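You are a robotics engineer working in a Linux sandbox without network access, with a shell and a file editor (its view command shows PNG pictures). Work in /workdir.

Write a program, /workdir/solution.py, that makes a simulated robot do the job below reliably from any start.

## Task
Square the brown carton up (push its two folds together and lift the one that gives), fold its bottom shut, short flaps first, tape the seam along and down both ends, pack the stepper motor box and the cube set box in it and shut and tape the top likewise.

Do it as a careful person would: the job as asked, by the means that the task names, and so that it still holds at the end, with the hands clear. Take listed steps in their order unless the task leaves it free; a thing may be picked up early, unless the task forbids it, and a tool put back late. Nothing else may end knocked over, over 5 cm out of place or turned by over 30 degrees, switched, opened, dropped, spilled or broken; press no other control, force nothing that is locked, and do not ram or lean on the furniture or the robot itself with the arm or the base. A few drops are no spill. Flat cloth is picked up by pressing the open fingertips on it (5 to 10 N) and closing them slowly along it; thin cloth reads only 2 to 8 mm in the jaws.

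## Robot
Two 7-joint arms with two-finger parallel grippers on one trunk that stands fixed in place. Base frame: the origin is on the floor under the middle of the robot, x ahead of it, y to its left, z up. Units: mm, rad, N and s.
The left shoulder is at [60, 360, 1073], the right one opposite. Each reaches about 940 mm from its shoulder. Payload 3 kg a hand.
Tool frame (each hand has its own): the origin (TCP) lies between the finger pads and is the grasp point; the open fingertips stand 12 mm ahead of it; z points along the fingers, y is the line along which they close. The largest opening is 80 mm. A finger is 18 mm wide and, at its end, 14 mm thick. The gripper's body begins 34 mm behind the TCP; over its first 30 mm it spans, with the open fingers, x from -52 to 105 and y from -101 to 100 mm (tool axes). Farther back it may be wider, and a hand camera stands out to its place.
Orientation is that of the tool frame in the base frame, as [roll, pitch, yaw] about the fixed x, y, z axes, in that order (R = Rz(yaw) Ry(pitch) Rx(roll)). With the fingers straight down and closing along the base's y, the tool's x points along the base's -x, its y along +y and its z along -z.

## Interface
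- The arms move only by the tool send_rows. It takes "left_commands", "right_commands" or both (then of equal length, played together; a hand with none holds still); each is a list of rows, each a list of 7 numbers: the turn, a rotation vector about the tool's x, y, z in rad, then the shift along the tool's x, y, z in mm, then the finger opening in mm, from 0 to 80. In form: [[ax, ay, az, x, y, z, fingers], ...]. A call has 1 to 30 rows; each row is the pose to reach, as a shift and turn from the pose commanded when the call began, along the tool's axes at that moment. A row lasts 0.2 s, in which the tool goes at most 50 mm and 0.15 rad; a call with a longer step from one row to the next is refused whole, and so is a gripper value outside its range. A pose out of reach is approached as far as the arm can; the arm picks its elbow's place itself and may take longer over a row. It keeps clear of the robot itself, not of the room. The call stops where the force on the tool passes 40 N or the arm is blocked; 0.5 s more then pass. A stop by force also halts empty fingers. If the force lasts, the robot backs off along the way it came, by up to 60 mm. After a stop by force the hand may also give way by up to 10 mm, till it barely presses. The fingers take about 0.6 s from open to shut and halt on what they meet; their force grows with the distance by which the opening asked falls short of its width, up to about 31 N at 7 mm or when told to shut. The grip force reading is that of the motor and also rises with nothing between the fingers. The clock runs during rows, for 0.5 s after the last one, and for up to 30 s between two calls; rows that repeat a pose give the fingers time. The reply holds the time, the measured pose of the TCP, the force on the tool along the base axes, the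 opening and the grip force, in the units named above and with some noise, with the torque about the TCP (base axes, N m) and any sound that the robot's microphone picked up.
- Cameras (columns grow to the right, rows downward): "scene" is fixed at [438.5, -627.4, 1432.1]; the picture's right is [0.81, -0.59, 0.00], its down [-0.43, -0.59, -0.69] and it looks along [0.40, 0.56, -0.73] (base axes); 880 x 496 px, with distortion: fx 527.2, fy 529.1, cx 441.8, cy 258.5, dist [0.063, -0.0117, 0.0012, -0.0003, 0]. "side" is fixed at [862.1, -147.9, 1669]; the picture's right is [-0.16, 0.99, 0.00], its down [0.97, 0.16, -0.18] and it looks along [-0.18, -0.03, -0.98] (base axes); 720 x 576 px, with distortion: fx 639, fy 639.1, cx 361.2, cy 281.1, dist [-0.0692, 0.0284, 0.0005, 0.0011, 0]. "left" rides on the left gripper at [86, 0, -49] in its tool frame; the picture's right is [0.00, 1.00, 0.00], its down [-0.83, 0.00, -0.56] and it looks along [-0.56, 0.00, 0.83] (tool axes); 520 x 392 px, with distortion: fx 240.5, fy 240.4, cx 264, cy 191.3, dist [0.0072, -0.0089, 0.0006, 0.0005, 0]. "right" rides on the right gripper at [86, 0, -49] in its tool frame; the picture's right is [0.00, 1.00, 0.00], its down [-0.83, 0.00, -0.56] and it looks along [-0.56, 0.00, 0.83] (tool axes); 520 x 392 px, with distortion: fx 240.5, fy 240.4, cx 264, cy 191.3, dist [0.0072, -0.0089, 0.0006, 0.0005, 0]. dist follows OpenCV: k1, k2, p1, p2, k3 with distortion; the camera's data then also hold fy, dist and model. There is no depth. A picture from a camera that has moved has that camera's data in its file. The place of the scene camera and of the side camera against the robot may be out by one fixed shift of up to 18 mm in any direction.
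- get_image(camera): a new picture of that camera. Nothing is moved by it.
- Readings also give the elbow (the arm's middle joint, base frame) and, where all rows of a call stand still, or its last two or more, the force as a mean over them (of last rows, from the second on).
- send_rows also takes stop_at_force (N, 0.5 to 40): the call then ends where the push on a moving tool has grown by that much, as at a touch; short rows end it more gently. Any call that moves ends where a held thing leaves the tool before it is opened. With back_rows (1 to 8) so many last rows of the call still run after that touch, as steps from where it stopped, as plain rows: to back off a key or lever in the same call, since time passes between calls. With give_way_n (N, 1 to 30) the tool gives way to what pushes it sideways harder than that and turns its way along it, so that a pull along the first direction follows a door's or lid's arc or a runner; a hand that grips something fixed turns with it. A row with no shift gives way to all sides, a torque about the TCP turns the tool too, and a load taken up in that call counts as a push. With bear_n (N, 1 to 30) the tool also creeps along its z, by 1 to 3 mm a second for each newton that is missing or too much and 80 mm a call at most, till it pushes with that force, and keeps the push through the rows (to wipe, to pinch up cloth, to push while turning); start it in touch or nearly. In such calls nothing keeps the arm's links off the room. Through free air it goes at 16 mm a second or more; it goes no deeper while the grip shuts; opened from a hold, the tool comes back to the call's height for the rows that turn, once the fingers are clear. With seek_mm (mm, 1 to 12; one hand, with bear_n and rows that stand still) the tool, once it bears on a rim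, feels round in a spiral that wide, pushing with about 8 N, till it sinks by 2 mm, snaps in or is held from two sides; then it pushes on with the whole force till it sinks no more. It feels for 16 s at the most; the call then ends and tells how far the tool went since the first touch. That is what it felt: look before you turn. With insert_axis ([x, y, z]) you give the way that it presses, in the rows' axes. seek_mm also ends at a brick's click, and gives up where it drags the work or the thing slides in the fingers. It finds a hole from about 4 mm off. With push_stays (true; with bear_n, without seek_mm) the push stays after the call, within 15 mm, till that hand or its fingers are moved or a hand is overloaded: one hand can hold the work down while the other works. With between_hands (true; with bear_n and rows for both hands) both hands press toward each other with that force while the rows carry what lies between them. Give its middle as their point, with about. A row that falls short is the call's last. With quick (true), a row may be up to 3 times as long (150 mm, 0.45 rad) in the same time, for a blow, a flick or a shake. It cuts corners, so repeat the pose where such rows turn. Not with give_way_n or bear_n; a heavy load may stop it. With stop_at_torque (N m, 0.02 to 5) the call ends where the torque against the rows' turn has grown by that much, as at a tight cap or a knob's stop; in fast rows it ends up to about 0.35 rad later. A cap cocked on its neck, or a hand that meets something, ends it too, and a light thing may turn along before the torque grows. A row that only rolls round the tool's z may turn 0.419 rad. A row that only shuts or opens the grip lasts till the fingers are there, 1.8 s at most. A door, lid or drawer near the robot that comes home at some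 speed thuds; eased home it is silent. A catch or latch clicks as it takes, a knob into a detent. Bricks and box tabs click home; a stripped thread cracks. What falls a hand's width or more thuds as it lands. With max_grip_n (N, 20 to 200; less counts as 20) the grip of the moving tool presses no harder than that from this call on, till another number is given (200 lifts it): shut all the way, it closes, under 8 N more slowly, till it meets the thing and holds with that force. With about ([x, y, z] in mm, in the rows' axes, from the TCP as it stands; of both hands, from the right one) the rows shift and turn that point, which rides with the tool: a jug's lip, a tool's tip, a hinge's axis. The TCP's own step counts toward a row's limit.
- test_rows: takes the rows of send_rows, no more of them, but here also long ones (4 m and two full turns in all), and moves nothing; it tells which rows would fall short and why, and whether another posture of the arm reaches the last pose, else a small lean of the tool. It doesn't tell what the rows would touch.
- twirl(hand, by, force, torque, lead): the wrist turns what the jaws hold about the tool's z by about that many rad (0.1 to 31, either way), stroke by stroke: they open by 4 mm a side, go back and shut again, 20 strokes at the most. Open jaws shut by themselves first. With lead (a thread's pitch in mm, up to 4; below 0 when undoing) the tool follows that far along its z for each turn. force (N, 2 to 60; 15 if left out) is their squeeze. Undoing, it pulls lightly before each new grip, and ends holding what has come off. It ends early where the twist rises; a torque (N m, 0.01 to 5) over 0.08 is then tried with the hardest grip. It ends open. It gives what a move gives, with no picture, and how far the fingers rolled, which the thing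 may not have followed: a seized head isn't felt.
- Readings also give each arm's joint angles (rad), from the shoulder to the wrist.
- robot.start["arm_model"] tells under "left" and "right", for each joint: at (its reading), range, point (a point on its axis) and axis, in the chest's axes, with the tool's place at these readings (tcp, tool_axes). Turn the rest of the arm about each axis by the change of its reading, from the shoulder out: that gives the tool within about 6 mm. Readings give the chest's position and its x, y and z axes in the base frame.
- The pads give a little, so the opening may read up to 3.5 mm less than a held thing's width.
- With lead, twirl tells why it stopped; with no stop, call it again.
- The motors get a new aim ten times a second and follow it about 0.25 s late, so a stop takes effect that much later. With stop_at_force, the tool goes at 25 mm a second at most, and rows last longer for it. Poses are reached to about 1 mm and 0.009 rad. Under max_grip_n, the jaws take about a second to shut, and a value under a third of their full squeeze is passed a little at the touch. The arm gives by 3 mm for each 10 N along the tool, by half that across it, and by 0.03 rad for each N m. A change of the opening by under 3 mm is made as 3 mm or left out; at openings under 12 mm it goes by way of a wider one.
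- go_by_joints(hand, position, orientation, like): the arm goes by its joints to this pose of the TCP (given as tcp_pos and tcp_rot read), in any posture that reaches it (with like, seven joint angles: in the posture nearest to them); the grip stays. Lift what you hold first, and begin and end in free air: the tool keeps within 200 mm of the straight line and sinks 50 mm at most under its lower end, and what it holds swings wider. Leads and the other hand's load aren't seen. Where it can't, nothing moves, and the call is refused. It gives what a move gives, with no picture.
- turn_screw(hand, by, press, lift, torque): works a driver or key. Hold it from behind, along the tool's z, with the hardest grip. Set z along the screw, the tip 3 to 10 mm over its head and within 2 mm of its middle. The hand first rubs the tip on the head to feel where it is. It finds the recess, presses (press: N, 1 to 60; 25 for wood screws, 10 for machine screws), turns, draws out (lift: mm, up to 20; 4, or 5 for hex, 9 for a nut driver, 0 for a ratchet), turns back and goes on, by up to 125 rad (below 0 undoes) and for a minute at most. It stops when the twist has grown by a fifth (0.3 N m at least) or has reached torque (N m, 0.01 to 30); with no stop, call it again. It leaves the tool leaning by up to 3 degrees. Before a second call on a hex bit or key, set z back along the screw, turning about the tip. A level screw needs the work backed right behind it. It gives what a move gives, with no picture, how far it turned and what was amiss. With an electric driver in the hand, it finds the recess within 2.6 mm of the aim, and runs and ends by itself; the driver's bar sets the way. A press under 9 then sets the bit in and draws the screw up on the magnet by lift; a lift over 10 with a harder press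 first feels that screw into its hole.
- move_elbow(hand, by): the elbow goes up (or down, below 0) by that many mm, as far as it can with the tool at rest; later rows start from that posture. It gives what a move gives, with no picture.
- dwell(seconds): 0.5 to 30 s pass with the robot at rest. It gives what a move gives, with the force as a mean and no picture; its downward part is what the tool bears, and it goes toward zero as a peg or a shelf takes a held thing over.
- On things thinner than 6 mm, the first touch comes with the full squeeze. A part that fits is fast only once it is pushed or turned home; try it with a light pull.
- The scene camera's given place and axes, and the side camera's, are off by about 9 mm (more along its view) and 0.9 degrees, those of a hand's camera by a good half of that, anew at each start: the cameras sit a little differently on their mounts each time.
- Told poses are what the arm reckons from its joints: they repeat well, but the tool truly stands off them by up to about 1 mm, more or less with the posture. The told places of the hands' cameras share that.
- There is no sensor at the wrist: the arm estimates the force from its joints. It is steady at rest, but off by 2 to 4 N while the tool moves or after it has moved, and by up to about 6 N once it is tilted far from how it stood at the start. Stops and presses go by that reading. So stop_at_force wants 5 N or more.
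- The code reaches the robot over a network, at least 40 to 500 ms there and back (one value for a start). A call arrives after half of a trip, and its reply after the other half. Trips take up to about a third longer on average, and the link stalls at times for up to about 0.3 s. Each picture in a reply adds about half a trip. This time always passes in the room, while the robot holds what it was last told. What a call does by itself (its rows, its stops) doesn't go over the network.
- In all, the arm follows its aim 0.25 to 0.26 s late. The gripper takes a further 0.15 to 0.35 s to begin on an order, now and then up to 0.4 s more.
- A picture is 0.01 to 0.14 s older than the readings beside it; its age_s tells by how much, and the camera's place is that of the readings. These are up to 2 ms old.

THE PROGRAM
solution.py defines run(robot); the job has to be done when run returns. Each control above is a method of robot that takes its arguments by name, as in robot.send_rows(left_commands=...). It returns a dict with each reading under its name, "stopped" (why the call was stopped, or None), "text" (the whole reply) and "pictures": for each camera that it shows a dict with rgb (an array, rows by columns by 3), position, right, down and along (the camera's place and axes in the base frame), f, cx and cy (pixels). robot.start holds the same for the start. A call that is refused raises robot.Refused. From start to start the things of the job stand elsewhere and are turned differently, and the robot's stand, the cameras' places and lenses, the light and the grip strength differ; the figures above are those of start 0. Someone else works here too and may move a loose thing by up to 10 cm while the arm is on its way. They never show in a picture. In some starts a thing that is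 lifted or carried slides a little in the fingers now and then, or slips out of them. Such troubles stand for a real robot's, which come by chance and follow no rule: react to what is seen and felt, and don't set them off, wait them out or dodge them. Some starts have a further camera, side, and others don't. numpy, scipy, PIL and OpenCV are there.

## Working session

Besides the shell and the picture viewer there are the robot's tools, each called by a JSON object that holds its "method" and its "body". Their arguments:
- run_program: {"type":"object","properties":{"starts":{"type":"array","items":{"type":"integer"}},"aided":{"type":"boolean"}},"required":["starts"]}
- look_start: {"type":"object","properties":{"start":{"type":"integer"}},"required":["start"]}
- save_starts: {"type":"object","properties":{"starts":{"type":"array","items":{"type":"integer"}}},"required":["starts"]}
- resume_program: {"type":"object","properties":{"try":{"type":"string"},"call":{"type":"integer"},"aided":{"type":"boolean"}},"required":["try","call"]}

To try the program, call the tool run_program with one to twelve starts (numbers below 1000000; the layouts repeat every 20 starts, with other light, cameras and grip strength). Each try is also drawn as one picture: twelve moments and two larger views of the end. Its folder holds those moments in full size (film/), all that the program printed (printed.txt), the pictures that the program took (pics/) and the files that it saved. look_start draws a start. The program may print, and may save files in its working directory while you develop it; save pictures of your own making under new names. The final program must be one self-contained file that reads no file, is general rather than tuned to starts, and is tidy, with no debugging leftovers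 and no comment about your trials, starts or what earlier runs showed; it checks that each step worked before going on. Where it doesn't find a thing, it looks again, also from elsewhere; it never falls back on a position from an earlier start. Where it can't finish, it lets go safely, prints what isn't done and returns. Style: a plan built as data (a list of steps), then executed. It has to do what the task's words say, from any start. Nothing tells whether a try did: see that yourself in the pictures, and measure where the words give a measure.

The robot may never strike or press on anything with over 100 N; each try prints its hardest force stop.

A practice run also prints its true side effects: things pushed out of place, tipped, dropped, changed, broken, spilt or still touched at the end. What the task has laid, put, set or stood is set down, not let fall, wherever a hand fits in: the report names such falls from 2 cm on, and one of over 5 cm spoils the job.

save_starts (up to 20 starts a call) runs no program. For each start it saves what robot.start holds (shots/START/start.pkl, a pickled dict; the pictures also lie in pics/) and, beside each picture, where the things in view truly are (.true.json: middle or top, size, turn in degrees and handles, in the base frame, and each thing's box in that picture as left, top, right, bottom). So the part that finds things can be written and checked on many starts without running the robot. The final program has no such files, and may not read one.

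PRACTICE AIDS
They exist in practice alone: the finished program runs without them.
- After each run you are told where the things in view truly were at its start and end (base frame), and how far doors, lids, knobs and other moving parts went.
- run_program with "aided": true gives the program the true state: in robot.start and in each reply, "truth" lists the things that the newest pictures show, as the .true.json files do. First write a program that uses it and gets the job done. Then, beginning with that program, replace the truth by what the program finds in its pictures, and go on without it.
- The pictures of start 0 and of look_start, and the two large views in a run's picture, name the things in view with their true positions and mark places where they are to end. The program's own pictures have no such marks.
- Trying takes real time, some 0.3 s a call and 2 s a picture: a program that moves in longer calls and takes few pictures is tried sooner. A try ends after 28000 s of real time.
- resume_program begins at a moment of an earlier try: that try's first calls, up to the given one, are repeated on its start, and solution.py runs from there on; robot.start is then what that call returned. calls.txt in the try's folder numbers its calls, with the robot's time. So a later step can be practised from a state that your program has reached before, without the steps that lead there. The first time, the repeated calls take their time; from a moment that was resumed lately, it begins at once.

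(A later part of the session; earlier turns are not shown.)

```bash
cd /workdir; cat fin/c_vision*
```

```text
# ---------------------------------------------------------------- seeing

CAMERA_PLACE = np.array([86.0, 0.0, -49.0])     # in the tool frame
CAMERA_AXES = np.column_stack([[0, 1, 0], [-0.8262, 0, -0.5634], [-0.5634, 0, 0.8262]])
CARD_TINT = np.array([0.17, -0.19])             # log(red / green), log(blue / green), less the bench's


def looking(eye, target):
    """The tool pose that has its camera at eye and the target in mid picture, fingers down."""
    along = unit(np.subtract(target, eye))
    right = unit(np.cross(along, -Z))
    R = np.column_stack([right, np.cross(along, right), along]) @ CAMERA_AXES.T
    return pose(eye - R @ CAMERA_PLACE, R)


def orbit(target, azimuth, elevation, distance):
    s, c = sin_cos(elevation)
    return looking(target + distance * (heading(azimuth) * c + Z * s), target)


class Camera:
    """What has been learnt of a hand camera: how it sits on its mount, and its colour cast."""

    def __init__(self):
        self.mount = np.eye(4)
        self.bench_tint = None


class View:
    """One picture of a hand camera."""

    def __init__(self, picture, camera, tool, opening):
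        self.camera, self.tool, self.layers = camera, tool, {}
        self.lens = np.array([[picture['f'], 0, picture['cx']], [0, picture['fy'], picture['cy']], [0, 0, 1]])
        self.told = pose(picture['position'], Rotation.from_matrix(
            np.column_stack([picture['right'], picture['down'], picture['along']])).as_matrix())
        rgb = cv2.undistort(picture['rgb'], self.lens, np.array(picture['dist'], float))
        light = np.log(cv2.GaussianBlur(rgb.astype(np.float32), (0, 0), 0.7) + 4)
        self.tint = light[..., [0, 2]] - light[..., [1]]
        self.light = light.mean(2)
        hidden = cv2.dilate(self.mask(placed(tool, finger_shape(opening))), np.ones((27, 27), np.uint8))
        self.usable = np.pad(1 - hidden[5:-5, 5:-5], 5).astype(np.float32)

    def project(self, points):
        T = self.told @ self.camera.mount
        local = (points - T[:3, 3]) @ T[:3, :3] @ self.lens.T
        return local[..., :2] / np.maximum(local[..., 2:], 8.0)

    def mask(self, parts):
        image = np.zeros(self.light.shape, np.uint8)
        for part in parts:
            corners = np.clip(self.project(part), -3000, 3000)
            cv2.fillConvexPoly(image, cv2.convexHull(np.round(corners * 8).astype(np.int32)), 1, shift=3)
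        return image

    def layer(self, colour):
        """How far each pixel has this colour, from 0 to 1."""
        if colour not in self.layers:
            red, blue = np.moveaxis(self.tint - self.camera.bench_tint, 2, 0)
            brown = (red * CARD_TINT[0] + blue * CARD_TINT[1]) / (CARD_TINT @ CARD_TINT)
            off = np.abs(red * CARD_TINT[1] - blue * CARD_TINT[0]) / (CARD_TINT @ CARD_TINT)
            if colour == 'blue':
                share = self.solid((blue - red > 0.65) & (blue > 0.1 - 0.9 * red), blue - red, 0.09)
            elif colour == 'green':
                share = self.solid((red < -0.2) & (blue < 0.1 - 0.9 * red), -red - blue / 2, 0.06)
            else:
                share = {'card': np.where(off < 0.4 + 0.35 * brown, (brown - 0.1) / 0.9, 0),
                         'bench': 2 - np.hypot(red, blue) / 0.04,
                         'red': (red + blue - 0.15) / 0.6 * (red > 0.2)}[colour]
            self.layers[colour] = np.clip(share, 0, 1).astype(np.float32)
        return self.layers[colour]

    def solid(self, strong, strength, faint):
        """A box's whole face: its strong colour, the thin rims of it round the white labels, and those."""
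        ridges = cv2.morphologyEx(strength.astype(np.float32), cv2.MORPH_TOPHAT, np.ones((7, 7), np.uint8))
        blobs = (strong | (ridges > faint) & (strength > 1.3 * faint) & (self.light > 3.8)).astype(np.uint8)
        count, labels = cv2.connectedComponents(blobs)
        solid = np.zeros(blobs.shape, np.uint8)
        for label in np.flatnonzero(np.bincount(labels[strong], minlength=count) > 15):
            core = np.argwhere(strong & (labels == label))
            points = np.argwhere(labels == label)
            points = points[np.hypot(*(points - core.mean(0)).T) < 1.2 * np.hypot(*np.ptp(core, axis=0))]
            cv2.fillConvexPoly(solid, cv2.convexHull(points[:, ::-1].astype(np.int32)), 1)
        return cv2.GaussianBlur(solid.astype(np.float32), (0, 0), 0.6)


def sample(image, pixels):
    pixels = pixels.astype(np.float32)
    return cv2.remap(image, pixels[..., 0], pixels[..., 1], cv2.INTER_LINEAR, borderValue=0)


def overlap(parts, views, colour):
    """How well the shape covers the colour and no more: 1 where they agree in all the views."""
    hit = size = spill = rim = 0.0
    for view in views:
        inside = view.mask(parts)
        x, y, w, h = cv2.boundingRect(inside)
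        crop = np.s_[max(y - 8, 0):y + h + 8, max(x - 8, 0):x + w + 8]
        inside, usable, share = inside[crop], view.usable[crop], view.layer(colour)[crop]
        around = (cv2.dilate(inside, np.ones((13, 13), np.uint8)) - inside) * usable
        inside = inside * usable
        hit, size = hit + (share * inside).sum(), size + inside.sum()
        spill, rim = spill + (share * around).sum(), rim + around.sum()
    return hit / (size + 30) - 0.5 * spill / (rim + 30)


def search(shape, guess, doubt, views, colour):
    """Roughly fit the numbers of shape(numbers), one at a time, so that the shape covers the colour."""
    votes = [(2 * view.layer(colour) - 1) * view.usable for view in views]

    def worth(values):
        parts = shape(values)
        return (sum(vote[view.mask(parts) > 0].sum() for view, vote in zip(views, votes))
                - 40 * np.sum(np.abs(values - guess) / doubt))

    numbers = guess
    for scale, loose in ((1, 3), (0.3, 3), (1, None), (0.3, None), (0.1, None)):
        for i in np.flatnonzero(doubt[:loose] > 3):
            steps = np.outer(np.linspace(-2, 2, 9) * doubt[i] * scale, np.eye(len(guess))[i])
            numbers = max(numbers + steps, key=worth)
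    return numbers


def outline_matches(parts, view, colour, reach):
    """Points on the shape's outline, each with the nearby edge of the colour along its normal."""
    starts, ends, shares, normals = [], [], [], []
    corners, first = view.project(np.vstack(parts)), 0
    for part in parts:
        ring = first + cv2.convexHull(corners[first:first + len(part)].astype(np.float32), returnPoints=False)[:, 0]
        first += len(part)
        for i, j in zip(ring, np.roll(ring, -1)):
            edge = corners[j] - corners[i]
            count = int(min(np.hypot(*edge) / 4, 150))
            if count:
                starts, ends = starts + [i] * count, ends + [j] * count
                shares += list((np.arange(count) + 0.5) / count)
                normals += [unit([edge[1], -edge[0]])] * count
    if not starts:
        return None
    blend = np.zeros((len(starts), len(corners)))
    blend[np.arange(len(starts)), starts] = 1 - np.array(shares)
    blend[np.arange(len(starts)), ends] = shares
    pixels, normals = view.project(blend @ np.vstack(parts)), np.array(normals)
    steps = np.arange(-reach - 3, reach + 3.1, 0.5)
    lines = pixels[:, None] + steps[:, None] * normals[:, None]
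    inner = sample(view.mask(parts).astype(np.float32), pixels[:, None] + np.array([[2], [4]]) * normals[:, None])
    bell = np.arange(-6, 7) * np.exp(-np.arange(-6, 7) ** 2 / 14)
    drop = cv2.filter2D(sample(view.layer(colour), lines), -1, -bell[None] / bell[7:].sum())
    drop *= cv2.erode(sample(view.usable, lines), np.ones((1, 13), np.uint8)) > 0.99
    best = 6 + np.argmax((drop * (1 - 0.3 * np.abs(steps) / reach))[:, 6:-6], axis=1)
    before, peak, after = (drop[np.arange(len(best)), best + k] for k in (-1, 0, 1))
    offset = steps[best] + np.clip(0.25 * (after - before) / np.maximum(2 * peak - before - after, 1e-4), -0.5, 0.5)
    shown = (inner.max(1) < 0.3) & (sample(view.usable, pixels[:, None])[:, 0] > 0.99)
    found = shown & (peak > 0.35)
    return blend[found], normals[found], (pixels + offset[:, None] * normals)[found], shown.sum()


def align(shape, guess, doubt, views, colour, reaches=(14, 8, 4, 3)):
    """Fit the numbers of shape(numbers) to the views; doubt is how far each may be out.

    Returns the numbers and the share of the outline that lies on an edge of the colour."""
    numbers = guess = np.array(guess, float)
    for reach in reaches:
        parts = shape(numbers)
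        matches = [(view, *m) for view in views for m in [outline_matches(parts, view, colour, reach)] if m]

        def misses(values):
            corners = np.vstack(shape(values))
            return np.concatenate([((view.project(blend @ corners) - edge) * normals).sum(1)
                                   for view, blend, normals, edge, _ in matches] + [np.zeros(0)])

        def cost(values):
            miss = misses(values)
            return np.r_[miss / (1 + (miss / (reach / 5)) ** 2) ** 0.35, (values - guess) / doubt]

        numbers = least_squares(cost, numbers, x_scale=doubt, max_nfev=15).x
    return numbers, (np.abs(misses(numbers)) < 2).sum() / (sum(m[-1] for m in matches) + 10)


class Map:
    """The bench seen from above, on a grid."""

    STEP = 5.0
    xs, ys = np.arange(330, 1150, STEP), np.arange(-850, 600, STEP)

    @classmethod
    def layers(cls, views, colour, height):
        """For each view the colour at this height, and whether the view shows the place."""
        grid = np.stack(np.broadcast_arrays(cls.xs[:, None], cls.ys[None], height), -1)
        pixels = [view.project(grid) for view in views]
        shown = np.array([sample(view.usable, p) > 0.99 for view, p in zip(views, pixels)])
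        return np.array([sample(view.layer(colour), p) for view, p in zip(views, pixels)]) * shown, shown

    @classmethod
    def mean(cls, views, colour, height):
        shares, shown = cls.layers(views, colour, height)
        return (shares.sum(0) / (shown.sum(0) + 0.2)).astype(np.float32)

    @classmethod
    def places(cls, image, parts, yaws, count=4):
        """The likeliest (x, y, yaw) of these parts' footprint in a map, best first."""
        half = int(np.hypot(*np.vstack(parts)[:, :2].T).max() / cls.STEP) + 6
        found = []
        for yaw in yaws:
            inside = np.zeros((2 * half + 1,) * 2, np.uint8)
            for part in placed(pose([0, 0, 0], turn(Z, yaw)), parts):
                cells = np.round(part[:, 1::-1] / cls.STEP + half).astype(np.int32)
                cv2.fillConvexPoly(inside, cv2.convexHull(cells), 1)
            around = cv2.dilate(inside, np.ones((9, 9), np.uint8)) - inside
            score = cv2.filter2D(image, -1, inside / inside.sum() - 0.6 * around / around.sum(),
                                 borderType=cv2.BORDER_CONSTANT)
            for _ in range(count):
                i, j = np.unravel_index(score.argmax(), score.shape)
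                found.append((score[i, j], cls.xs[i], cls.ys[j], yaw))
                cv2.circle(score, (int(j), int(i)), 14, -1, -1)
        chosen = []
        for _, *place in sorted(found, reverse=True):
            if len(chosen) < count and all(np.hypot(place[0] - p[0], place[1] - p[1]) > 60 for p in chosen):
                chosen.append(place)
        return chosen


def bench_tint(views, height):
    """The commonest pale, warm tint in the space before the robot."""
    grid = np.stack(np.meshgrid(np.arange(560, 1000, 6), np.arange(-550, 350, 6), [height]), -1)[:, :, 0]
    tints = np.vstack([sample(v.tint, v.project(grid))[sample(v.usable, v.project(grid)) > 0.99] for v in views])
    counts, reds, blues = np.histogram2d(*tints.T, bins=(26, 28), range=((-0.09, 0.17), (-0.28, 0.0)))
    i, j = np.unravel_index(cv2.GaussianBlur(counts, (0, 0), 1).argmax(), counts.shape)
    return np.median(tints[np.hypot(*(tints - [reds[i], blues[j]]).T) < 0.04], axis=0)


def bench_edges(views, bench):
    """x of the bench's near edge and y of its left end."""
    top = (Map.mean(views, 'bench', bench) > 0.6).astype(np.uint8)
    top = cv2.morphologyEx(top, cv2.MORPH_OPEN, np.ones((5, 5), np.uint8)).astype(bool)
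    columns = top[:, (np.abs(Map.ys) < 300) & top.any(0)]
    near = np.percentile(Map.xs[columns.argmax(0)], 25)
    rows = top[(Map.xs > near) & (Map.xs < near + 280) & top.any(1)]
    return near, np.median(Map.ys[::-1][rows[:, ::-1].argmax(1)])


def find_flat_carton(views, bench):
    """The flat carton or None; its yaw runs from the fold nearer to its slots to the other."""
    def shape(numbers):
        return Carton(bench, *numbers).parts()

    def slot_contrast(x, y, yaw):
        T = pose([x, y, bench + 11], turn(Z, yaw))
        lines = [carry(T, block(np.arange(u - 9, u + 10, 1.5), np.r_[-105:-50:5, 55:110:5], [0])).reshape(13, -1, 3)
                 for u in (-30, 30)]
        contrast = np.zeros(2)
        for view in views:
            pixels = [view.project(line) for line in lines]
            if all(sample(view.usable, p).min() > 0.99 for p in pixels):
                contrast += [np.mean(np.ptp(sample(view.light, p), axis=0)) for p in pixels]
        return contrast

    places = Map.places(Map.mean(views, 'card', bench + 8), shape((0, 0, 0)), range(-180, 0, 4), 2)
    (x, y, yaw), fit = max((align(shape, p, (30, 30, 10), views, 'card') for p in places), key=lambda f: f[1])
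    near, far = slot_contrast(x, y, yaw)
    if fit < 0.3 or overlap(shape((x, y, yaw)), views, 'card') < 0.6 or near == far:
        return None
    place, _ = align(shape, (x, y, wrap(yaw if near > far else yaw + 180)), (10, 10, 3), views, 'card', (5, 3))
    return Carton(bench, *place)


def calibrate(cameras, views, carton):
    """Fit the cameras' mounts and the bench's height to the flat carton, seen from all round."""
    def shape(numbers):
        for camera, mount in zip(cameras, numbers[4:].reshape(-1, 6)):
            camera.mount = pose(mount[:3], Rotation.from_rotvec(np.radians(mount[3:])).as_matrix())
        return Carton(*numbers[:4]).parts()

    guess = np.r_[carton.bench, carton.x, carton.y, carton.yaw, np.zeros(6 * len(cameras))]
    doubt = np.r_[40, 30, 30, 10, np.tile([4, 4, 4, 0.8, 0.8, 0.8], len(cameras))]
    numbers, fit = align(shape, guess, doubt, views, 'card', (20, 14, 8, 5, 3, 3))
    shape(numbers)
    return Carton(*numbers[:4]) if fit > 0.6 else None


def find_carton(views, expected):
    """The carton, lying or standing as expected but anywhere near and with its folds measured, or None."""
    def carton(numbers):
        return replace(expected, x=numbers[0], y=numbers[1], yaw=numbers[2], wall=numbers[3],
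                       flaps=tuple(numbers[4:]))

    def shape(numbers):
        return carton(numbers).parts()

    upright = expected.roll == expected.pitch == 0
    guess = np.r_[expected.x, expected.y, expected.yaw, expected.wall, expected.flaps]
    doubt = np.r_[40, 40, 15, 40 if expected.roll else 0.5 if expected.other_flaps else 6, [45 if upright else 2] * 4]
    rough = search(shape, guess, doubt, views, 'card')
    numbers, fit = max((align(shape, start, np.minimum(doubt, 12), views, 'card', (8, 5, 3))
                        for start in (rough, np.r_[rough[:4], guess[4:]])), key=lambda f: f[1])
    return carton(numbers) if fit > 0.55 and overlap(shape(numbers), views, 'card') > 0.65 else None


def carton_shift(carton, views):
    """How far, at its ends, the views show the carton to have been moved."""
    def shape(numbers):
        return replace(carton, x=numbers[0], y=numbers[1], yaw=numbers[2]).parts()

    guess = np.array([carton.x, carton.y, carton.yaw])
    shift = search(shape, guess, np.array([30, 30, 10]), views, 'card') - guess
    return np.hypot(*shift[:2]) + abs(np.radians(shift[2])) * LENGTH / 2


def tape_shown(carton, views):
    """The share of the far end, the seam and the near end that looks unlike the board on both sides of it."""
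    mouth, shares = carton.mouth(), []
    down, along = range(-46, -7, 4), range(-94, 95, 4)
    for xs, zs, out in (([103], down, X), (along, [2], Z), ([-103], down, -X)):
        view = max(views, key=lambda v: unit(v.told[:3, 3] - mouth[:3, 3]) @ mouth[:3, :3] @ out)

        def colour(ys):
            pixels = view.project(np.array([carry(mouth, block(xs, [y], zs)) for y in ys]))
            return np.median(np.dstack([sample(view.tint, pixels), 0.4 * sample(view.light, pixels)]), axis=0)

        board = (colour((-48, -44, -40)) + colour((40, 44, 48))) / 2
        shares.append(np.mean(np.linalg.norm(colour((-16, -12, -8, 8, 12, 16)) - board, axis=1) > 0.05))
    return shares


def refit_box(name, box, views, reaches=(14, 8, 4, 3)):
    """The box fitted from about where it is, and how well it then agrees with the views."""
    def shape(numbers):
        return Box(box.level, *numbers, box.size).parts()

    place, fit = align(shape, (box.x, box.y, box.yaw), (40, 40, 60), views, BOX_COLOUR[name], reaches)
    return Box(box.level, *place, box.size), (fit + overlap(shape(place), views, BOX_COLOUR[name])) / 2


def find_box(name, views, level, where):
    """The box, on whichever face it rests, at a place for which where(x, y) holds; or None."""
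    colour, (a, b, c) = BOX_COLOUR[name], BOX_SIZE[name]
    best, score = None, 0.55
    image = Map.mean(views, colour, level + c * 0.6) * where(Map.xs[:, None], Map.ys[None])
    for x, y, _ in Map.places(image, [CORNERS * 28], [0], 3):
        near = [v for v in views if overlap([CORNERS * 15 + [x, y, level + 20]], [v], colour) > 0.05]
        for size, yaw in itertools.product({(a, b, c), (a, c, b), (b, c, a)} if near else (), (0, 45, 90, 135)):
            box, worth = refit_box(name, Box(level, x, y, yaw, size), near, (20, 10, 5, 3))
            worth += 0.03 * (size == (a, b, c))
            if worth > score and where(box.x, box.y):
                best, score = box, worth
    return best


def refit_gun(gun, views):
    """The lying gun fitted from about where it is, and how well it then agrees with the views."""
    roll = 0 if gun[2, 2] > 0 else 180

    def frame(numbers):
        return pose([*numbers[:2], gun[2, 3]], turn(Z, numbers[2]) @ turn(X, roll))

    def shape(numbers):
        return placed(frame(numbers), GUN_RED[roll])

    place, fit = align(shape, (*gun[:2, 3], yaw_of(gun[:, 0])), (30, 30, 15), views, 'red')
    return frame(place), (fit + overlap(shape(place), views, 'red')) / 2


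def find_gun(views, bench):
    """The pose of the tape gun as it lies on the bench, either side up, or None."""
    image = Map.mean(views, 'red', bench + 45)
    gun, worth = max((refit_gun(pose([x, y, bench + GUN_HEIGHT], turn(Z, yaw) @ turn(X, roll)), views)
                      for roll, parts in GUN_RED.items()
                      for x, y, yaw in Map.places(image, placed(pose(0, turn(X, roll)), parts), range(0, 360, 6), 2)),
                     key=lambda fit: fit[1])
    return gun if worth > 0.55 else None


def held_handle(view):
    """The gun's handle in the tool frame. It runs right under the camera: its two edges tell its droop and depth."""
    rows = np.arange(90, 260, 4)
    red = cv2.morphologyEx((view.layer('red') > 0.5).astype(np.uint8), cv2.MORPH_OPEN, np.ones((15, 15), np.uint8))
    labels = cv2.connectedComponents(red)[1][rows]
    handle = labels == 1 + np.bincount(labels.ravel(), minlength=2)[1:].argmax()
    if not handle.any(1).all():
        raise Trouble('the tape gun is not in the jaws')
    camera = np.linalg.inv(view.tool) @ view.told @ view.camera.mount
    left, right = (camera[:3, :3] @ unit(view.lens.T @ [1, *-np.polyfit(rows, edge, 1)])
                   for edge in (handle.argmax(1), handle.shape[1] - handle[:, ::-1].argmax(1)))
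    slope = np.divide(*np.cross(left, right)[[2, 0]])
    x, _, z = camera[:3, 3] + np.hypot(12 / np.tan(np.arccos(left @ right) / 2), 18) * unit(left - right)
    return pose(Z * (z - slope * x), turn(Y, -np.degrees(np.arctan(slope))))
```

```bash
cd /workdir; cat fin/e_job* fin/i_gun* fin/j_tape* fin/k_plan*
```

```text
# ---------------------------------------------------------------- the job's state, and looking for things

WIDE_LOOKS = [{'left': looking([470, 230, 1190], [740, 130, 740]), 'right': looking([470, -330, 1190], [740, -400, 740])},
              {'left': looking([600, 330, 1230], [700, -50, 740]), 'right': looking([600, -330, 1230], [720, -120, 740])},
              {'left': looking([560, 150, 1230], [720, 300, 740]), 'right': looking([560, -450, 1230], [780, -600, 740])}]
ROUND_LOOKS = [((145, 55, 420), (-135, 55, 420)), ((125, 70, 400), (-115, 38, 400)), ((120, 55, 280), (-85, 52, 340)),
               ((85, 52, 340), (-110, 74, 400)), ((105, 38, 400), (-125, 56, 280))]
CLOSE_LOOKS = [(0, 58, 300), (0, 48, 380), (-40, 55, 360), (40, 55, 360)]
CARTON_LOOKS = [((130, 50, 340), (-60, 50, 340)), ((145, 38, 380), (-66, 36, 330)), ((110, 55, 420), (-120, 55, 420))]


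class Job:
    """The robot, and what is known of the bench and the things on it."""

    def __init__(self, robot):
        self.arms = Arms(robot)
        self.cameras = {hand: Camera() for hand in HANDS}
        self.bench, self.near_edge, self.left_end = 750.0, None, None
        self.carton, self.gun, self.boxes, self.views = None, None, {}, []
        self.carton_maybe = []          # other ways in which it may lie, should it fall
        self.gun_home = None            # where the gun lay before it was touched
        self.gun_hold = None            # the tool's pose in the gun's frame, while taping
        self.handle_taken = None        # how its handle looked in the jaws at first

    def station(self):
        """(x, y, yaw) at which both hands can work on the standing carton."""
        return max(685, self.near_edge + 90), -70, -14

    def on_bench(self, x, y):
        return (np.abs(x - self.near_edge - 270) < 280) & (np.abs(self.left_end - 440 - y) < 450)

    def headroom(self):
        return max([self.bench + 110] + [highest(c.parts()) + 20 for c in [self.carton] + self.carton_maybe if c])

    def high(self, T, hang=0):
        """This pose, raised till the hand, and what hangs that far under it, clears everything."""
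        low = min(lowest(placed(T, hand_shape(80))), T[2, 3] - hang)
        return moved(T, Z * max(self.headroom() - low, 0))

    def over(self, hand, goal, hang=0):
        """A way straight up, over everything and straight down."""
        start = self.arms.aim[hand]
        return [self.high(T, hang) for T in [start] + line(hand, start, goal, 4)] + [goal]

    def reaches(self, **goals):
        return self.arms.reaches(**{hand: self.over(hand, goal) for hand, goal in goals.items()})

    def travel(self, grips=None, **goals):
        self.arms.move(**{hand: self.high(self.arms.aim[hand]) for hand in goals})
        self.arms.move(grips=grips, settle=1, **{hand: self.over(hand, goal) for hand, goal in goals.items()})

    def rest(self, *hands):
        self.travel(grips=dict.fromkeys(hands, 80), **{hand: REST[hand] for hand in hands})

    def view(self, hand):
        picture = self.arms.robot.get_image(camera=hand)['pictures'][hand]
        return View(picture, self.cameras[hand], self.arms.at(hand), self.arms.opening(hand))

    def look(self, poses):
        """Pictures from these poses, or from one of them where the arms can't take both."""
        for hands in dict.fromkeys([tuple(poses), *zip(poses)]):
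            goals = {hand: poses[hand] if hand in hands else REST[hand] for hand in HANDS}
            if self.reaches(**goals):
                self.travel(grips=dict.fromkeys(hands, 80), **goals)
                self.views = [self.view(hand) for hand in hands]
                return self.views
        return []

    def seek(self, name, find, looks):
        """Look from one place after another till the thing is found."""
        for poses in looks + WIDE_LOOKS:
            views = self.look(poses)
            found = find(views) if views else None
            if found is not None:
                return found
        raise Trouble(f'the {name} is not to be seen')

    def come_to_carton(self, grips, **goals):
        """Go near the carton and see that it is still there."""
        self.travel(grips=grips, **goals)
        if carton_shift(self.carton, [self.view(hand) for hand in goals]) > 14:
            raise Trouble('the carton is not where it was')

    def close_looks(self, hand, target):
        azimuth = yaw_of(SHOULDER[hand] - target)
        poses = [orbit(target, azimuth + off, *rest) for off, *rest in CLOSE_LOOKS]
        return [{hand: T} for T in poses if within_arm(hand, T)]

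    def see_carton(self, skip=0, **expected):
        """Measure the carton, which is expected to have changed so."""
        def find(views):
            found = filter(None, (find_carton(views, guess) for guess in [old] + self.carton_maybe))
            return max(found, key=lambda carton: overlap(carton.parts(), views, 'card'), default=None)

        old = self.carton = replace(self.carton, **expected)
        target = np.array([old.x, old.y, (self.bench + highest(old.parts())) / 2])
        looks = [{hand: orbit(target, *angles) for hand, angles in zip(HANDS, pair)} for pair in CARTON_LOOKS[skip:]]
        self.carton, self.carton_maybe = self.seek('carton', find, looks), []
        return self.carton

    def check_carton(self, complaint, good, **expected):
        """Measure the carton after a step; if it seems not good, look again from elsewhere before complaining."""
        if not any(good(self.see_carton(skip, **expected)) for skip in (0, 1)):
            raise Trouble(complaint)

    def see_box(self, name):
        old = self.boxes[name]
        looks = self.close_looks('left' if old.y > -30 else 'right', np.array([old.x, old.y, self.bench + 20]))
        self.boxes[name] = self.seek(name, lambda views: find_box(name, views, self.bench, self.on_bench), looks)
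        return self.boxes[name]

    def see_gun(self):
        looks = self.close_looks('right', carry(self.gun, [-40, 0, 0]))
        self.gun = self.seek('tape gun', lambda views: find_gun(views, self.bench), looks)
        return self.gun


def survey(job):
    """Find the flat carton and the gun, set the cameras right on the carton, then find the bench's edges and the boxes."""
    views = []

    def flat_carton(more):
        views.extend(more)
        for camera in job.cameras.values():
            camera.bench_tint = bench_tint([v for v in views if v.camera is camera] or views, job.bench)
        return find_flat_carton(views, job.bench)

    def in_views(name, find):
        found = find(views)
        return job.seek(name, find, []) if found is None else found

    rough = job.seek('flat carton', flat_carton, [])
    job.gun = in_views('tape gun', lambda some: find_gun(some, job.bench))
    if flat_distance(job.gun[:3, 3], SHOULDER['right']) > 950:
        raise Trouble('the tape gun lies out of reach')
    middle = np.array([rough.x, rough.y, job.bench])
    left_middle = np.array([690, max(rough.y, -60), job.bench])
    for left, right in ROUND_LOOKS:
        views += job.look({'left': looking(carry(orbit(left_middle, *left), CAMERA_PLACE), (left_middle + middle) / 2),
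                           'right': orbit(np.minimum(middle, [730, np.inf, np.inf]), *right)})
    job.carton = calibrate(list(job.cameras.values()), views, rough)
    if job.carton is None:
        raise Trouble('the pictures of the flat carton do not agree')
    job.bench = job.carton.bench
    job.near_edge, job.left_end = bench_edges(views, job.bench)
    for name in BOX_SIZE:
        job.boxes[name] = in_views(name, lambda some: find_box(name, some, job.bench, job.on_bench))


# ---------------------------------------------------------------- the tape gun

GUN_GRIP = pose([-46, -17, 0], leaning(-X, 10))     # in the gun's frame


def gun_gap(a, b):
    return np.linalg.norm(carry(a, GUN_BODY[1]) - carry(b, GUN_BODY[1]), axis=1).max()


def grip_gun(job, grip):
    """Take the gun by its handle, at a tool pose that is given in its frame."""
    arms = job.arms
    job.travel(right=moved(job.gun @ grip, 110 * Z), grips={'right': 60})
    seen, worth = refit_gun(job.gun, [job.view('right')])
    if worth < 0.5 or gun_gap(seen, job.gun) > 20:
        raise Trouble('the tape gun is not where it was')
    job.gun = seen
    arms.move(right=moved(seen @ grip, 45 * Z))
    if arms.move(right=seen @ grip, step=5, touch=12):
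        raise Trouble('the fingers met something over the tape gun')
    arms.jaws(right=0)
    if not 18 < arms.opening('right') < 24:
        raise Trouble("the grip on the gun's handle is bad")
    if job.gun_home is None:
        job.gun_home = seen


def release_gun(job, place, T):
    """Lower the hand the last bit, to T, and leave the gun at this place."""
    job.arms.move(right=moved(T, 0.5 * Z), step=3, settle=3)
    job.arms.jaws(right=60)
    job.gun, job.gun_hold = place, None
    job.arms.move(right=moved(T, 110 * Z))


def shift_gun(job, goal):
    """Move the gun to another place on the bench, with the same side up; tell whether the hand could."""
    up = job.gun[2, 2] * Z
    around = job.carton.parts() + placed(job.gun, GUN_BODY)
    for x, (side, lean) in itertools.product((-46, -90, -134), ((-1, 10), (1, 0), (1, -20), (-1, 28))):
        grip = pose([x, -17, 0], facing(-up, side * X) @ turn(Y, -lean))
        start, end = job.gun @ grip, goal @ grip
        across = [moved(start, 15 * Z), moved(end, 15 * Z)]
        if (clearance(placed(start, hand_shape(60)), around) > 2
                and job.arms.reaches(right=job.over('right', start) + across + [end])):
            grip_gun(job, grip)
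            job.arms.move(right=[moved(job.arms.aim['right'], 15 * Z), across[1]], step=20, spin=6)
            release_gun(job, goal, end)
            return True
    return False


def draw_gun(job, toward):
    """Press on the roll of a gun whose handle no grip reaches, and slide it a little toward a place."""
    top = carry(job.gun, [35, 7, 0]) + 26 * Z
    start = fingertip(top, leaning(heading(yaw_of(SHOULDER['right'] - top)), 30), 1)
    job.travel(right=moved(start, 40 * Z), grips={'right': 30})
    job.arms.move(right=moved(start, -7 * Z), step=5, settle=2)
    job.arms.move(right=moved(start, 80 * heading(yaw_of(toward - top)) - 7 * Z), step=10, settle=2)


def flip_gun(job):
    """Turn the gun end over end: lift the end of its handle, stand it on its nose and lay it down the other way.

    The hand makes part of that turn; for the rest the handle pivots in the jaws."""
    forward, length = job.gun[:3, 0], 288
    start = pose(carry(job.gun, [-134, -17, 0]), leaning(forward, -45))
    down = [pose(start[:3, 3] + length * (s * Z + c * forward), leaning(forward, lean))
            for slope, lean in ((70, 65), (55, 62), (40, 55), (25, 42), (12, 30), (3, 22), (0, 22))
            for s, c in [sin_cos(slope)]]
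    up = [moved(start, 300 * Z), moved(down[0], 35 * Z)]
    if not job.arms.reaches(right=job.over('right', start) + up + down):
        raise Trouble('the right hand cannot turn the tape gun over')
    grip_gun(job, np.linalg.inv(job.gun) @ start)
    job.arms.move(right=up, step=20, spin=6)
    job.arms.move(right=down[:-1], step=10, spin=4)
    release_gun(job, job.gun @ pose(20 * X, turn(Y, 180)), down[-1])


def bring_gun(job, goal):
    """See to it that the gun lies at this place, however it lies now."""
    overturned = pose([job.near_edge + 100, job.carton.y - 445, job.bench + GUN_HEIGHT], facing(-Z, -Y))
    for _ in range(7):
        if gun_gap(job.gun, goal) < 20:
            return
        job.rest(*HANDS)
        if gun_gap(job.gun, overturned) < 20:
            flip_gun(job)
        elif not shift_gun(job, goal if job.gun[2, 2] > 0 else overturned):
            draw_gun(job, overturned[:3, 3])
        job.see_gun()
    raise Trouble('the tape gun does not stay where it is put')


def ready_gun(job):
    """See that the gun lies where it belongs, or as near to that as the hand can lift it."""
    gun = job.see_gun()
    home = gun if job.gun_home is None else job.gun_home
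    for nearer in range(0, 150, 25):
        place = moved(home, nearer * heading(yaw_of(SHOULDER['right'] - home[:3, 3])))
        if job.reaches(right=place @ GUN_GRIP):
            return bring_gun(job, place)
    raise Trouble('the tape gun lies out of reach')


def return_gun(job):
    job.see_gun()
    bring_gun(job, job.gun_home)
    job.gun_home = None


# ---------------------------------------------------------------- taping, in the frame of the carton's mouth
# The roller runs up the far end, toward the robot along the seam and down the near end.

ROLLER_RADIUS = 12.0
END = LENGTH / 2 + BOARD + ROLLER_RADIUS            # x of the roller against the far end
TOP = BOARD / 2 + ROLLER_RADIUS                     # its z on the shut flaps
TAIL = 50                                           # how far the tape goes down each end
BESIDE = -190                                       # y of the gun where it passes the carton


def roller_at(job, x, z, lean, y=0):
    """The tool pose that has the roller here, with the handle leant toward the robot from upright."""
    s, c = sin_cos(lean)
    rotation = facing(-Y, X * s - Z * c)
    return job.carton.mouth() @ pose([x, y, z] - rotation @ ROLLER, rotation) @ job.gun_hold


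def on_seam(x, z, y=0):
    """The left fingers on both long flaps."""
    return fingertip([x, y, z], leaning(-X, 25), 1)


def beside_seam(x, z, y=58):
    """The left fingers on the carton's left edge, clear of the gun."""
    return fingertip([x, y, z], leaning(Y, 40), 1)


def gun_way(job):
    """Low over the bench from the gun's place, back from what stands behind it, to upright beside the carton."""
    grip = job.gun @ job.gun_hold
    back = pose([660, min(grip[1, 3], job.carton.y - 370), grip[2, 3]], grip[:3, :3])
    body = placed(np.linalg.inv(job.gun_hold), GUN_BODY)
    return [moved(T, Z * (job.bench + 25 - lowest(placed(T, body))))
            for T in [grip, back] + line('right', back, roller_at(job, 30, 0, 0, BESIDE), 8)]


def check_hold(job):
    """Allow for how the gun has slid in the jaws since it was taken."""
    job.gun_hold = GUN_GRIP @ job.handle_taken @ np.linalg.inv(held_handle(job.view('right')))


def take_gun(job):
    grip_gun(job, GUN_GRIP)
    job.gun_hold, job.handle_taken = GUN_GRIP, held_handle(job.view('right'))
    job.arms.move(right=gun_way(job), step=25, spin=7)


def put_gun_back(job):
    """From anywhere on its way, or beside the carton."""
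    check_hold(job)
    way = gun_way(job)
    nearest = min(range(len(way)), key=lambda k: np.linalg.norm((way[k] - job.arms.aim['right']) @ [100, 100, 100, 1]))
    job.arms.move(right=way[nearest::-1], step=25, spin=7)
    check_hold(job)
    release_gun(job, job.gun, job.gun @ job.gun_hold)


def take_gun_away(job):
    """From wherever the taping was broken off."""
    mouth = job.carton.mouth()
    job.rest('left')
    now = job.arms.aim['right']
    if carry(np.linalg.inv(mouth), now[:3, 3])[1] > BESIDE + 30:
        clear = moved(now, 20 * heading(yaw_of(now[:3, 3] - mouth[:3, 3])))
        job.arms.move(step=15, right=[clear, moved(clear, max(mouth[2, 3] + 230 - now[2, 3], 30) * Z),
                                      roller_at(job, 30, 70, 0, BESIDE)])
    put_gun_back(job)


class Roller:
    """Moves the roller through points (x, z, lean) over the seam.

    The arm gives a little, so how far the roller stays behind its aim tells how hard it presses."""

    def __init__(self, job, start):
        self.job, self.aims = job, [np.array(start)]

    def go(self, *points, step=4, spin=4):
        """Returns by how much, in x and z, the roller is off the last point."""
        job, aims, first = self.job, self.aims, len(self.aims)
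        for point in points:
            aims.extend(np.linspace(aims[-1], point, 2 + int(abs(point[2] - aims[-1][2]) / 6))[1:])
        job.arms.move(right=[roller_at(job, *aim) for aim in aims[first:]], step=step, spin=spin, settle=2)
        gun = np.linalg.inv(job.carton.mouth()) @ job.arms.at('right') @ np.linalg.inv(job.gun_hold)
        return carry(gun, ROLLER)[::2] - aims[-1][:2]

    def press(self, way, lag, *points):
        """Roll along a face, aiming as far into it, this way, as it takes to lag so much; returns that depth."""
        way, depth = np.array([*way, 0]), 0
        check_hold(self.job)
        free = self.go(points[0] - 11 * way, step=10)
        for point in points:
            while (missing := lag - (free - self.go(point + depth * way)) @ way[:2]) > 0.5:
                depth += min(1.2 * missing, 4)
                if depth > 22:
                    raise Trouble('the roller does not bear on the carton')
        return depth


def run_tape(job):
    """Lay one strip and cut it; tell whether it was heard to part."""
    arms, mouth, roller = job.arms, job.carton.mouth(), Roller(job, (END + 20, -TAIL, 0))
    check_hold(job)
    arms.move(right=[roller_at(job, END + 20, -TAIL, 0, y) for y in (-115, 0)], step=20)
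    far = END - min(roller.press((-1, 0), 5.8, *[(END, z, 0) for z in (-TAIL, -26, -3)]), 8.5)
    roller.go(*[(far - inward, z, 0) for inward, z in ((0, 4), (1, 8), (2, 11), (4, 13), (7, 14.5), (10, 22))])
    top = TOP - roller.press((0, -1), 3.2, (END - 20, TOP, 5), (END - 15, TOP, 5))
    roller.go((60, top, 10), (10, top, 10), step=5)
    arms.move(left=[mouth @ on_seam(-75, 8), mouth @ on_seam(-85, 40, 10)], step=10)
    arms.move(left=[mouth @ beside_seam(*p) for p in ((-60, 60, 100), (0, 30, 70), (0, 8))], step=25, grips={'left': 80})
    arms.move(left=mouth @ beside_seam(0, -8), step=3, settle=2)
    roller.go((-100, top, 10), (-104, top, 10), (-END - 8, TOP + 4, 10), step=5)
    roller.go((-END - 12, TOP, 88), step=20, spin=6)
    near = roller.press((1, 0), 3.4, *[(-END, z, 88) for z in (-6, -28, -TAIL)]) - END
    arms.sounds.clear()
    for lean in (55, 35, 25):
        roller.go((near - 2, -TAIL, lean), step=12)
        if 'snap' in arms.sounds:
            break
    roller.go((-END - 30, -TAIL, lean), step=10)
    arms.move(left=mouth @ beside_seam(0, 12), step=8)
    arms.move(left=mouth @ beside_seam(0, 110, 200), step=25,
              right=[roller_at(job, -END - 30, -TAIL, 25, -135), roller_at(job, 30, -TAIL, 0, BESIDE)])
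    return 'snap' in arms.sounds


def tape(job):
    """Hold the long flaps shut, tape the seam and both ends, and put the gun down."""
    centre_carton(job)
    arms, mouth = job.arms, job.carton.mouth()
    job.come_to_carton({'left': 46}, left=mouth @ on_seam(-75, 75))
    arms.move(left=mouth @ on_seam(-75, 10), step=8)
    arms.move(left=mouth @ on_seam(-75, -3), step=4, settle=2)
    take_gun(job)
    if not run_tape(job):
        raise Trouble('the tape has not been cut')
    attempt('putting the gun down', put_gun_back, job)


def check_tape(job):
    job.check_carton('the tape does not cover the seam and both ends', flaps=(90, 90, 90, 90),
                     good=lambda carton: min(carton.flaps[::2]) > 76 and min(tape_shown(carton, job.views)) > 0.85)


# ---------------------------------------------------------------- the plan

@dataclass(frozen=True)
class Step:
    name: str
    act: callable
    args: tuple = ()
    tries: int = 4
    back: int = 0       # how many of the steps before it are repeated if it goes wrong


PLAN = [
    Step('find the things', survey),
    Step('move the boxes out of the way', stow_boxes, tries=6),
    Step('slide the flat carton into reach', slide_flat_carton),
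    Step('square the carton', square, back=1),
    Step('stand it bottom up', stand),
    Step('spread the long bottom flaps', spread_long_flaps),
    Step('fold the short bottom flaps', fold_short_flaps, (True,)),
    Step('fold the long bottom flaps', fold_long_flaps, (False,)),
    Step('ready the gun for the bottom', ready_gun),
    Step('tape the bottom', tape, tries=6, back=1),
    Step('leave the gun in its place', return_gun),
    Step('check the bottom tape', check_tape, back=3),
    Step('turn the carton over', turn_over),
    Step('spread the long top flaps', spread_long_flaps),
    Step('pack the stepper motor box', pack, (STEPPER, -1), tries=6),
    Step('pack the cube set box', pack, (CUBE, 1), tries=6),
    Step('fold the short top flaps', fold_short_flaps, (False,)),
    Step('fold the long top flaps', fold_long_flaps, (True,)),
    Step('ready the gun for the top', ready_gun),
    Step('tape the top', tape, tries=6, back=1),
    Step('leave the gun in its place again', return_gun),
    Step('check the top tape', check_tape, back=3),
]


def let_go(job, hands):
    if min(map(job.arms.opening, hands)) < 78:
        job.arms.jaws(**{hand: min(job.arms.opening(hand) + 20, 80) for hand in hands})
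    job.rest(*hands)


def withdraw(job):
    """Put the gun back if it is in hand, let go, and take the hands up and away: together, or else one by one."""
    arms = job.arms
    if job.gun_hold is not None and arms.opening('right') > 15:
        attempt('taking the gun away', take_gun_away, job)
    job.gun_hold = None
    for hands in (HANDS, ['right'], ['left'], ['right']):
        if attempt('letting go', let_go, job, hands) and all(np.allclose(arms.aim[h], REST[h]) for h in HANDS):
            for hand in HANDS:
                arms.ease(hand)
            return


def carry_out(job, step, again):
    """Do a step; if it is done again, the carton may have shifted."""
    if again and job.carton:
        job.see_carton()
    step.act(job, *step.args)


def run(robot):
    job, index, failures, done = Job(robot), 0, Counter(), True
    while index < len(PLAN):
        step = PLAN[index]
        done = attempt(step.name, carry_out, job, step, not done)
        withdraw(job)
        failures[step] += not done
        if failures[step] == step.tries:
            print('Not done: ' + '; '.join(left.name for left in PLAN[index:]) + '.')
            return
        index += 1 if done else -step.back
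    print('The carton is packed, shut and taped.')
```

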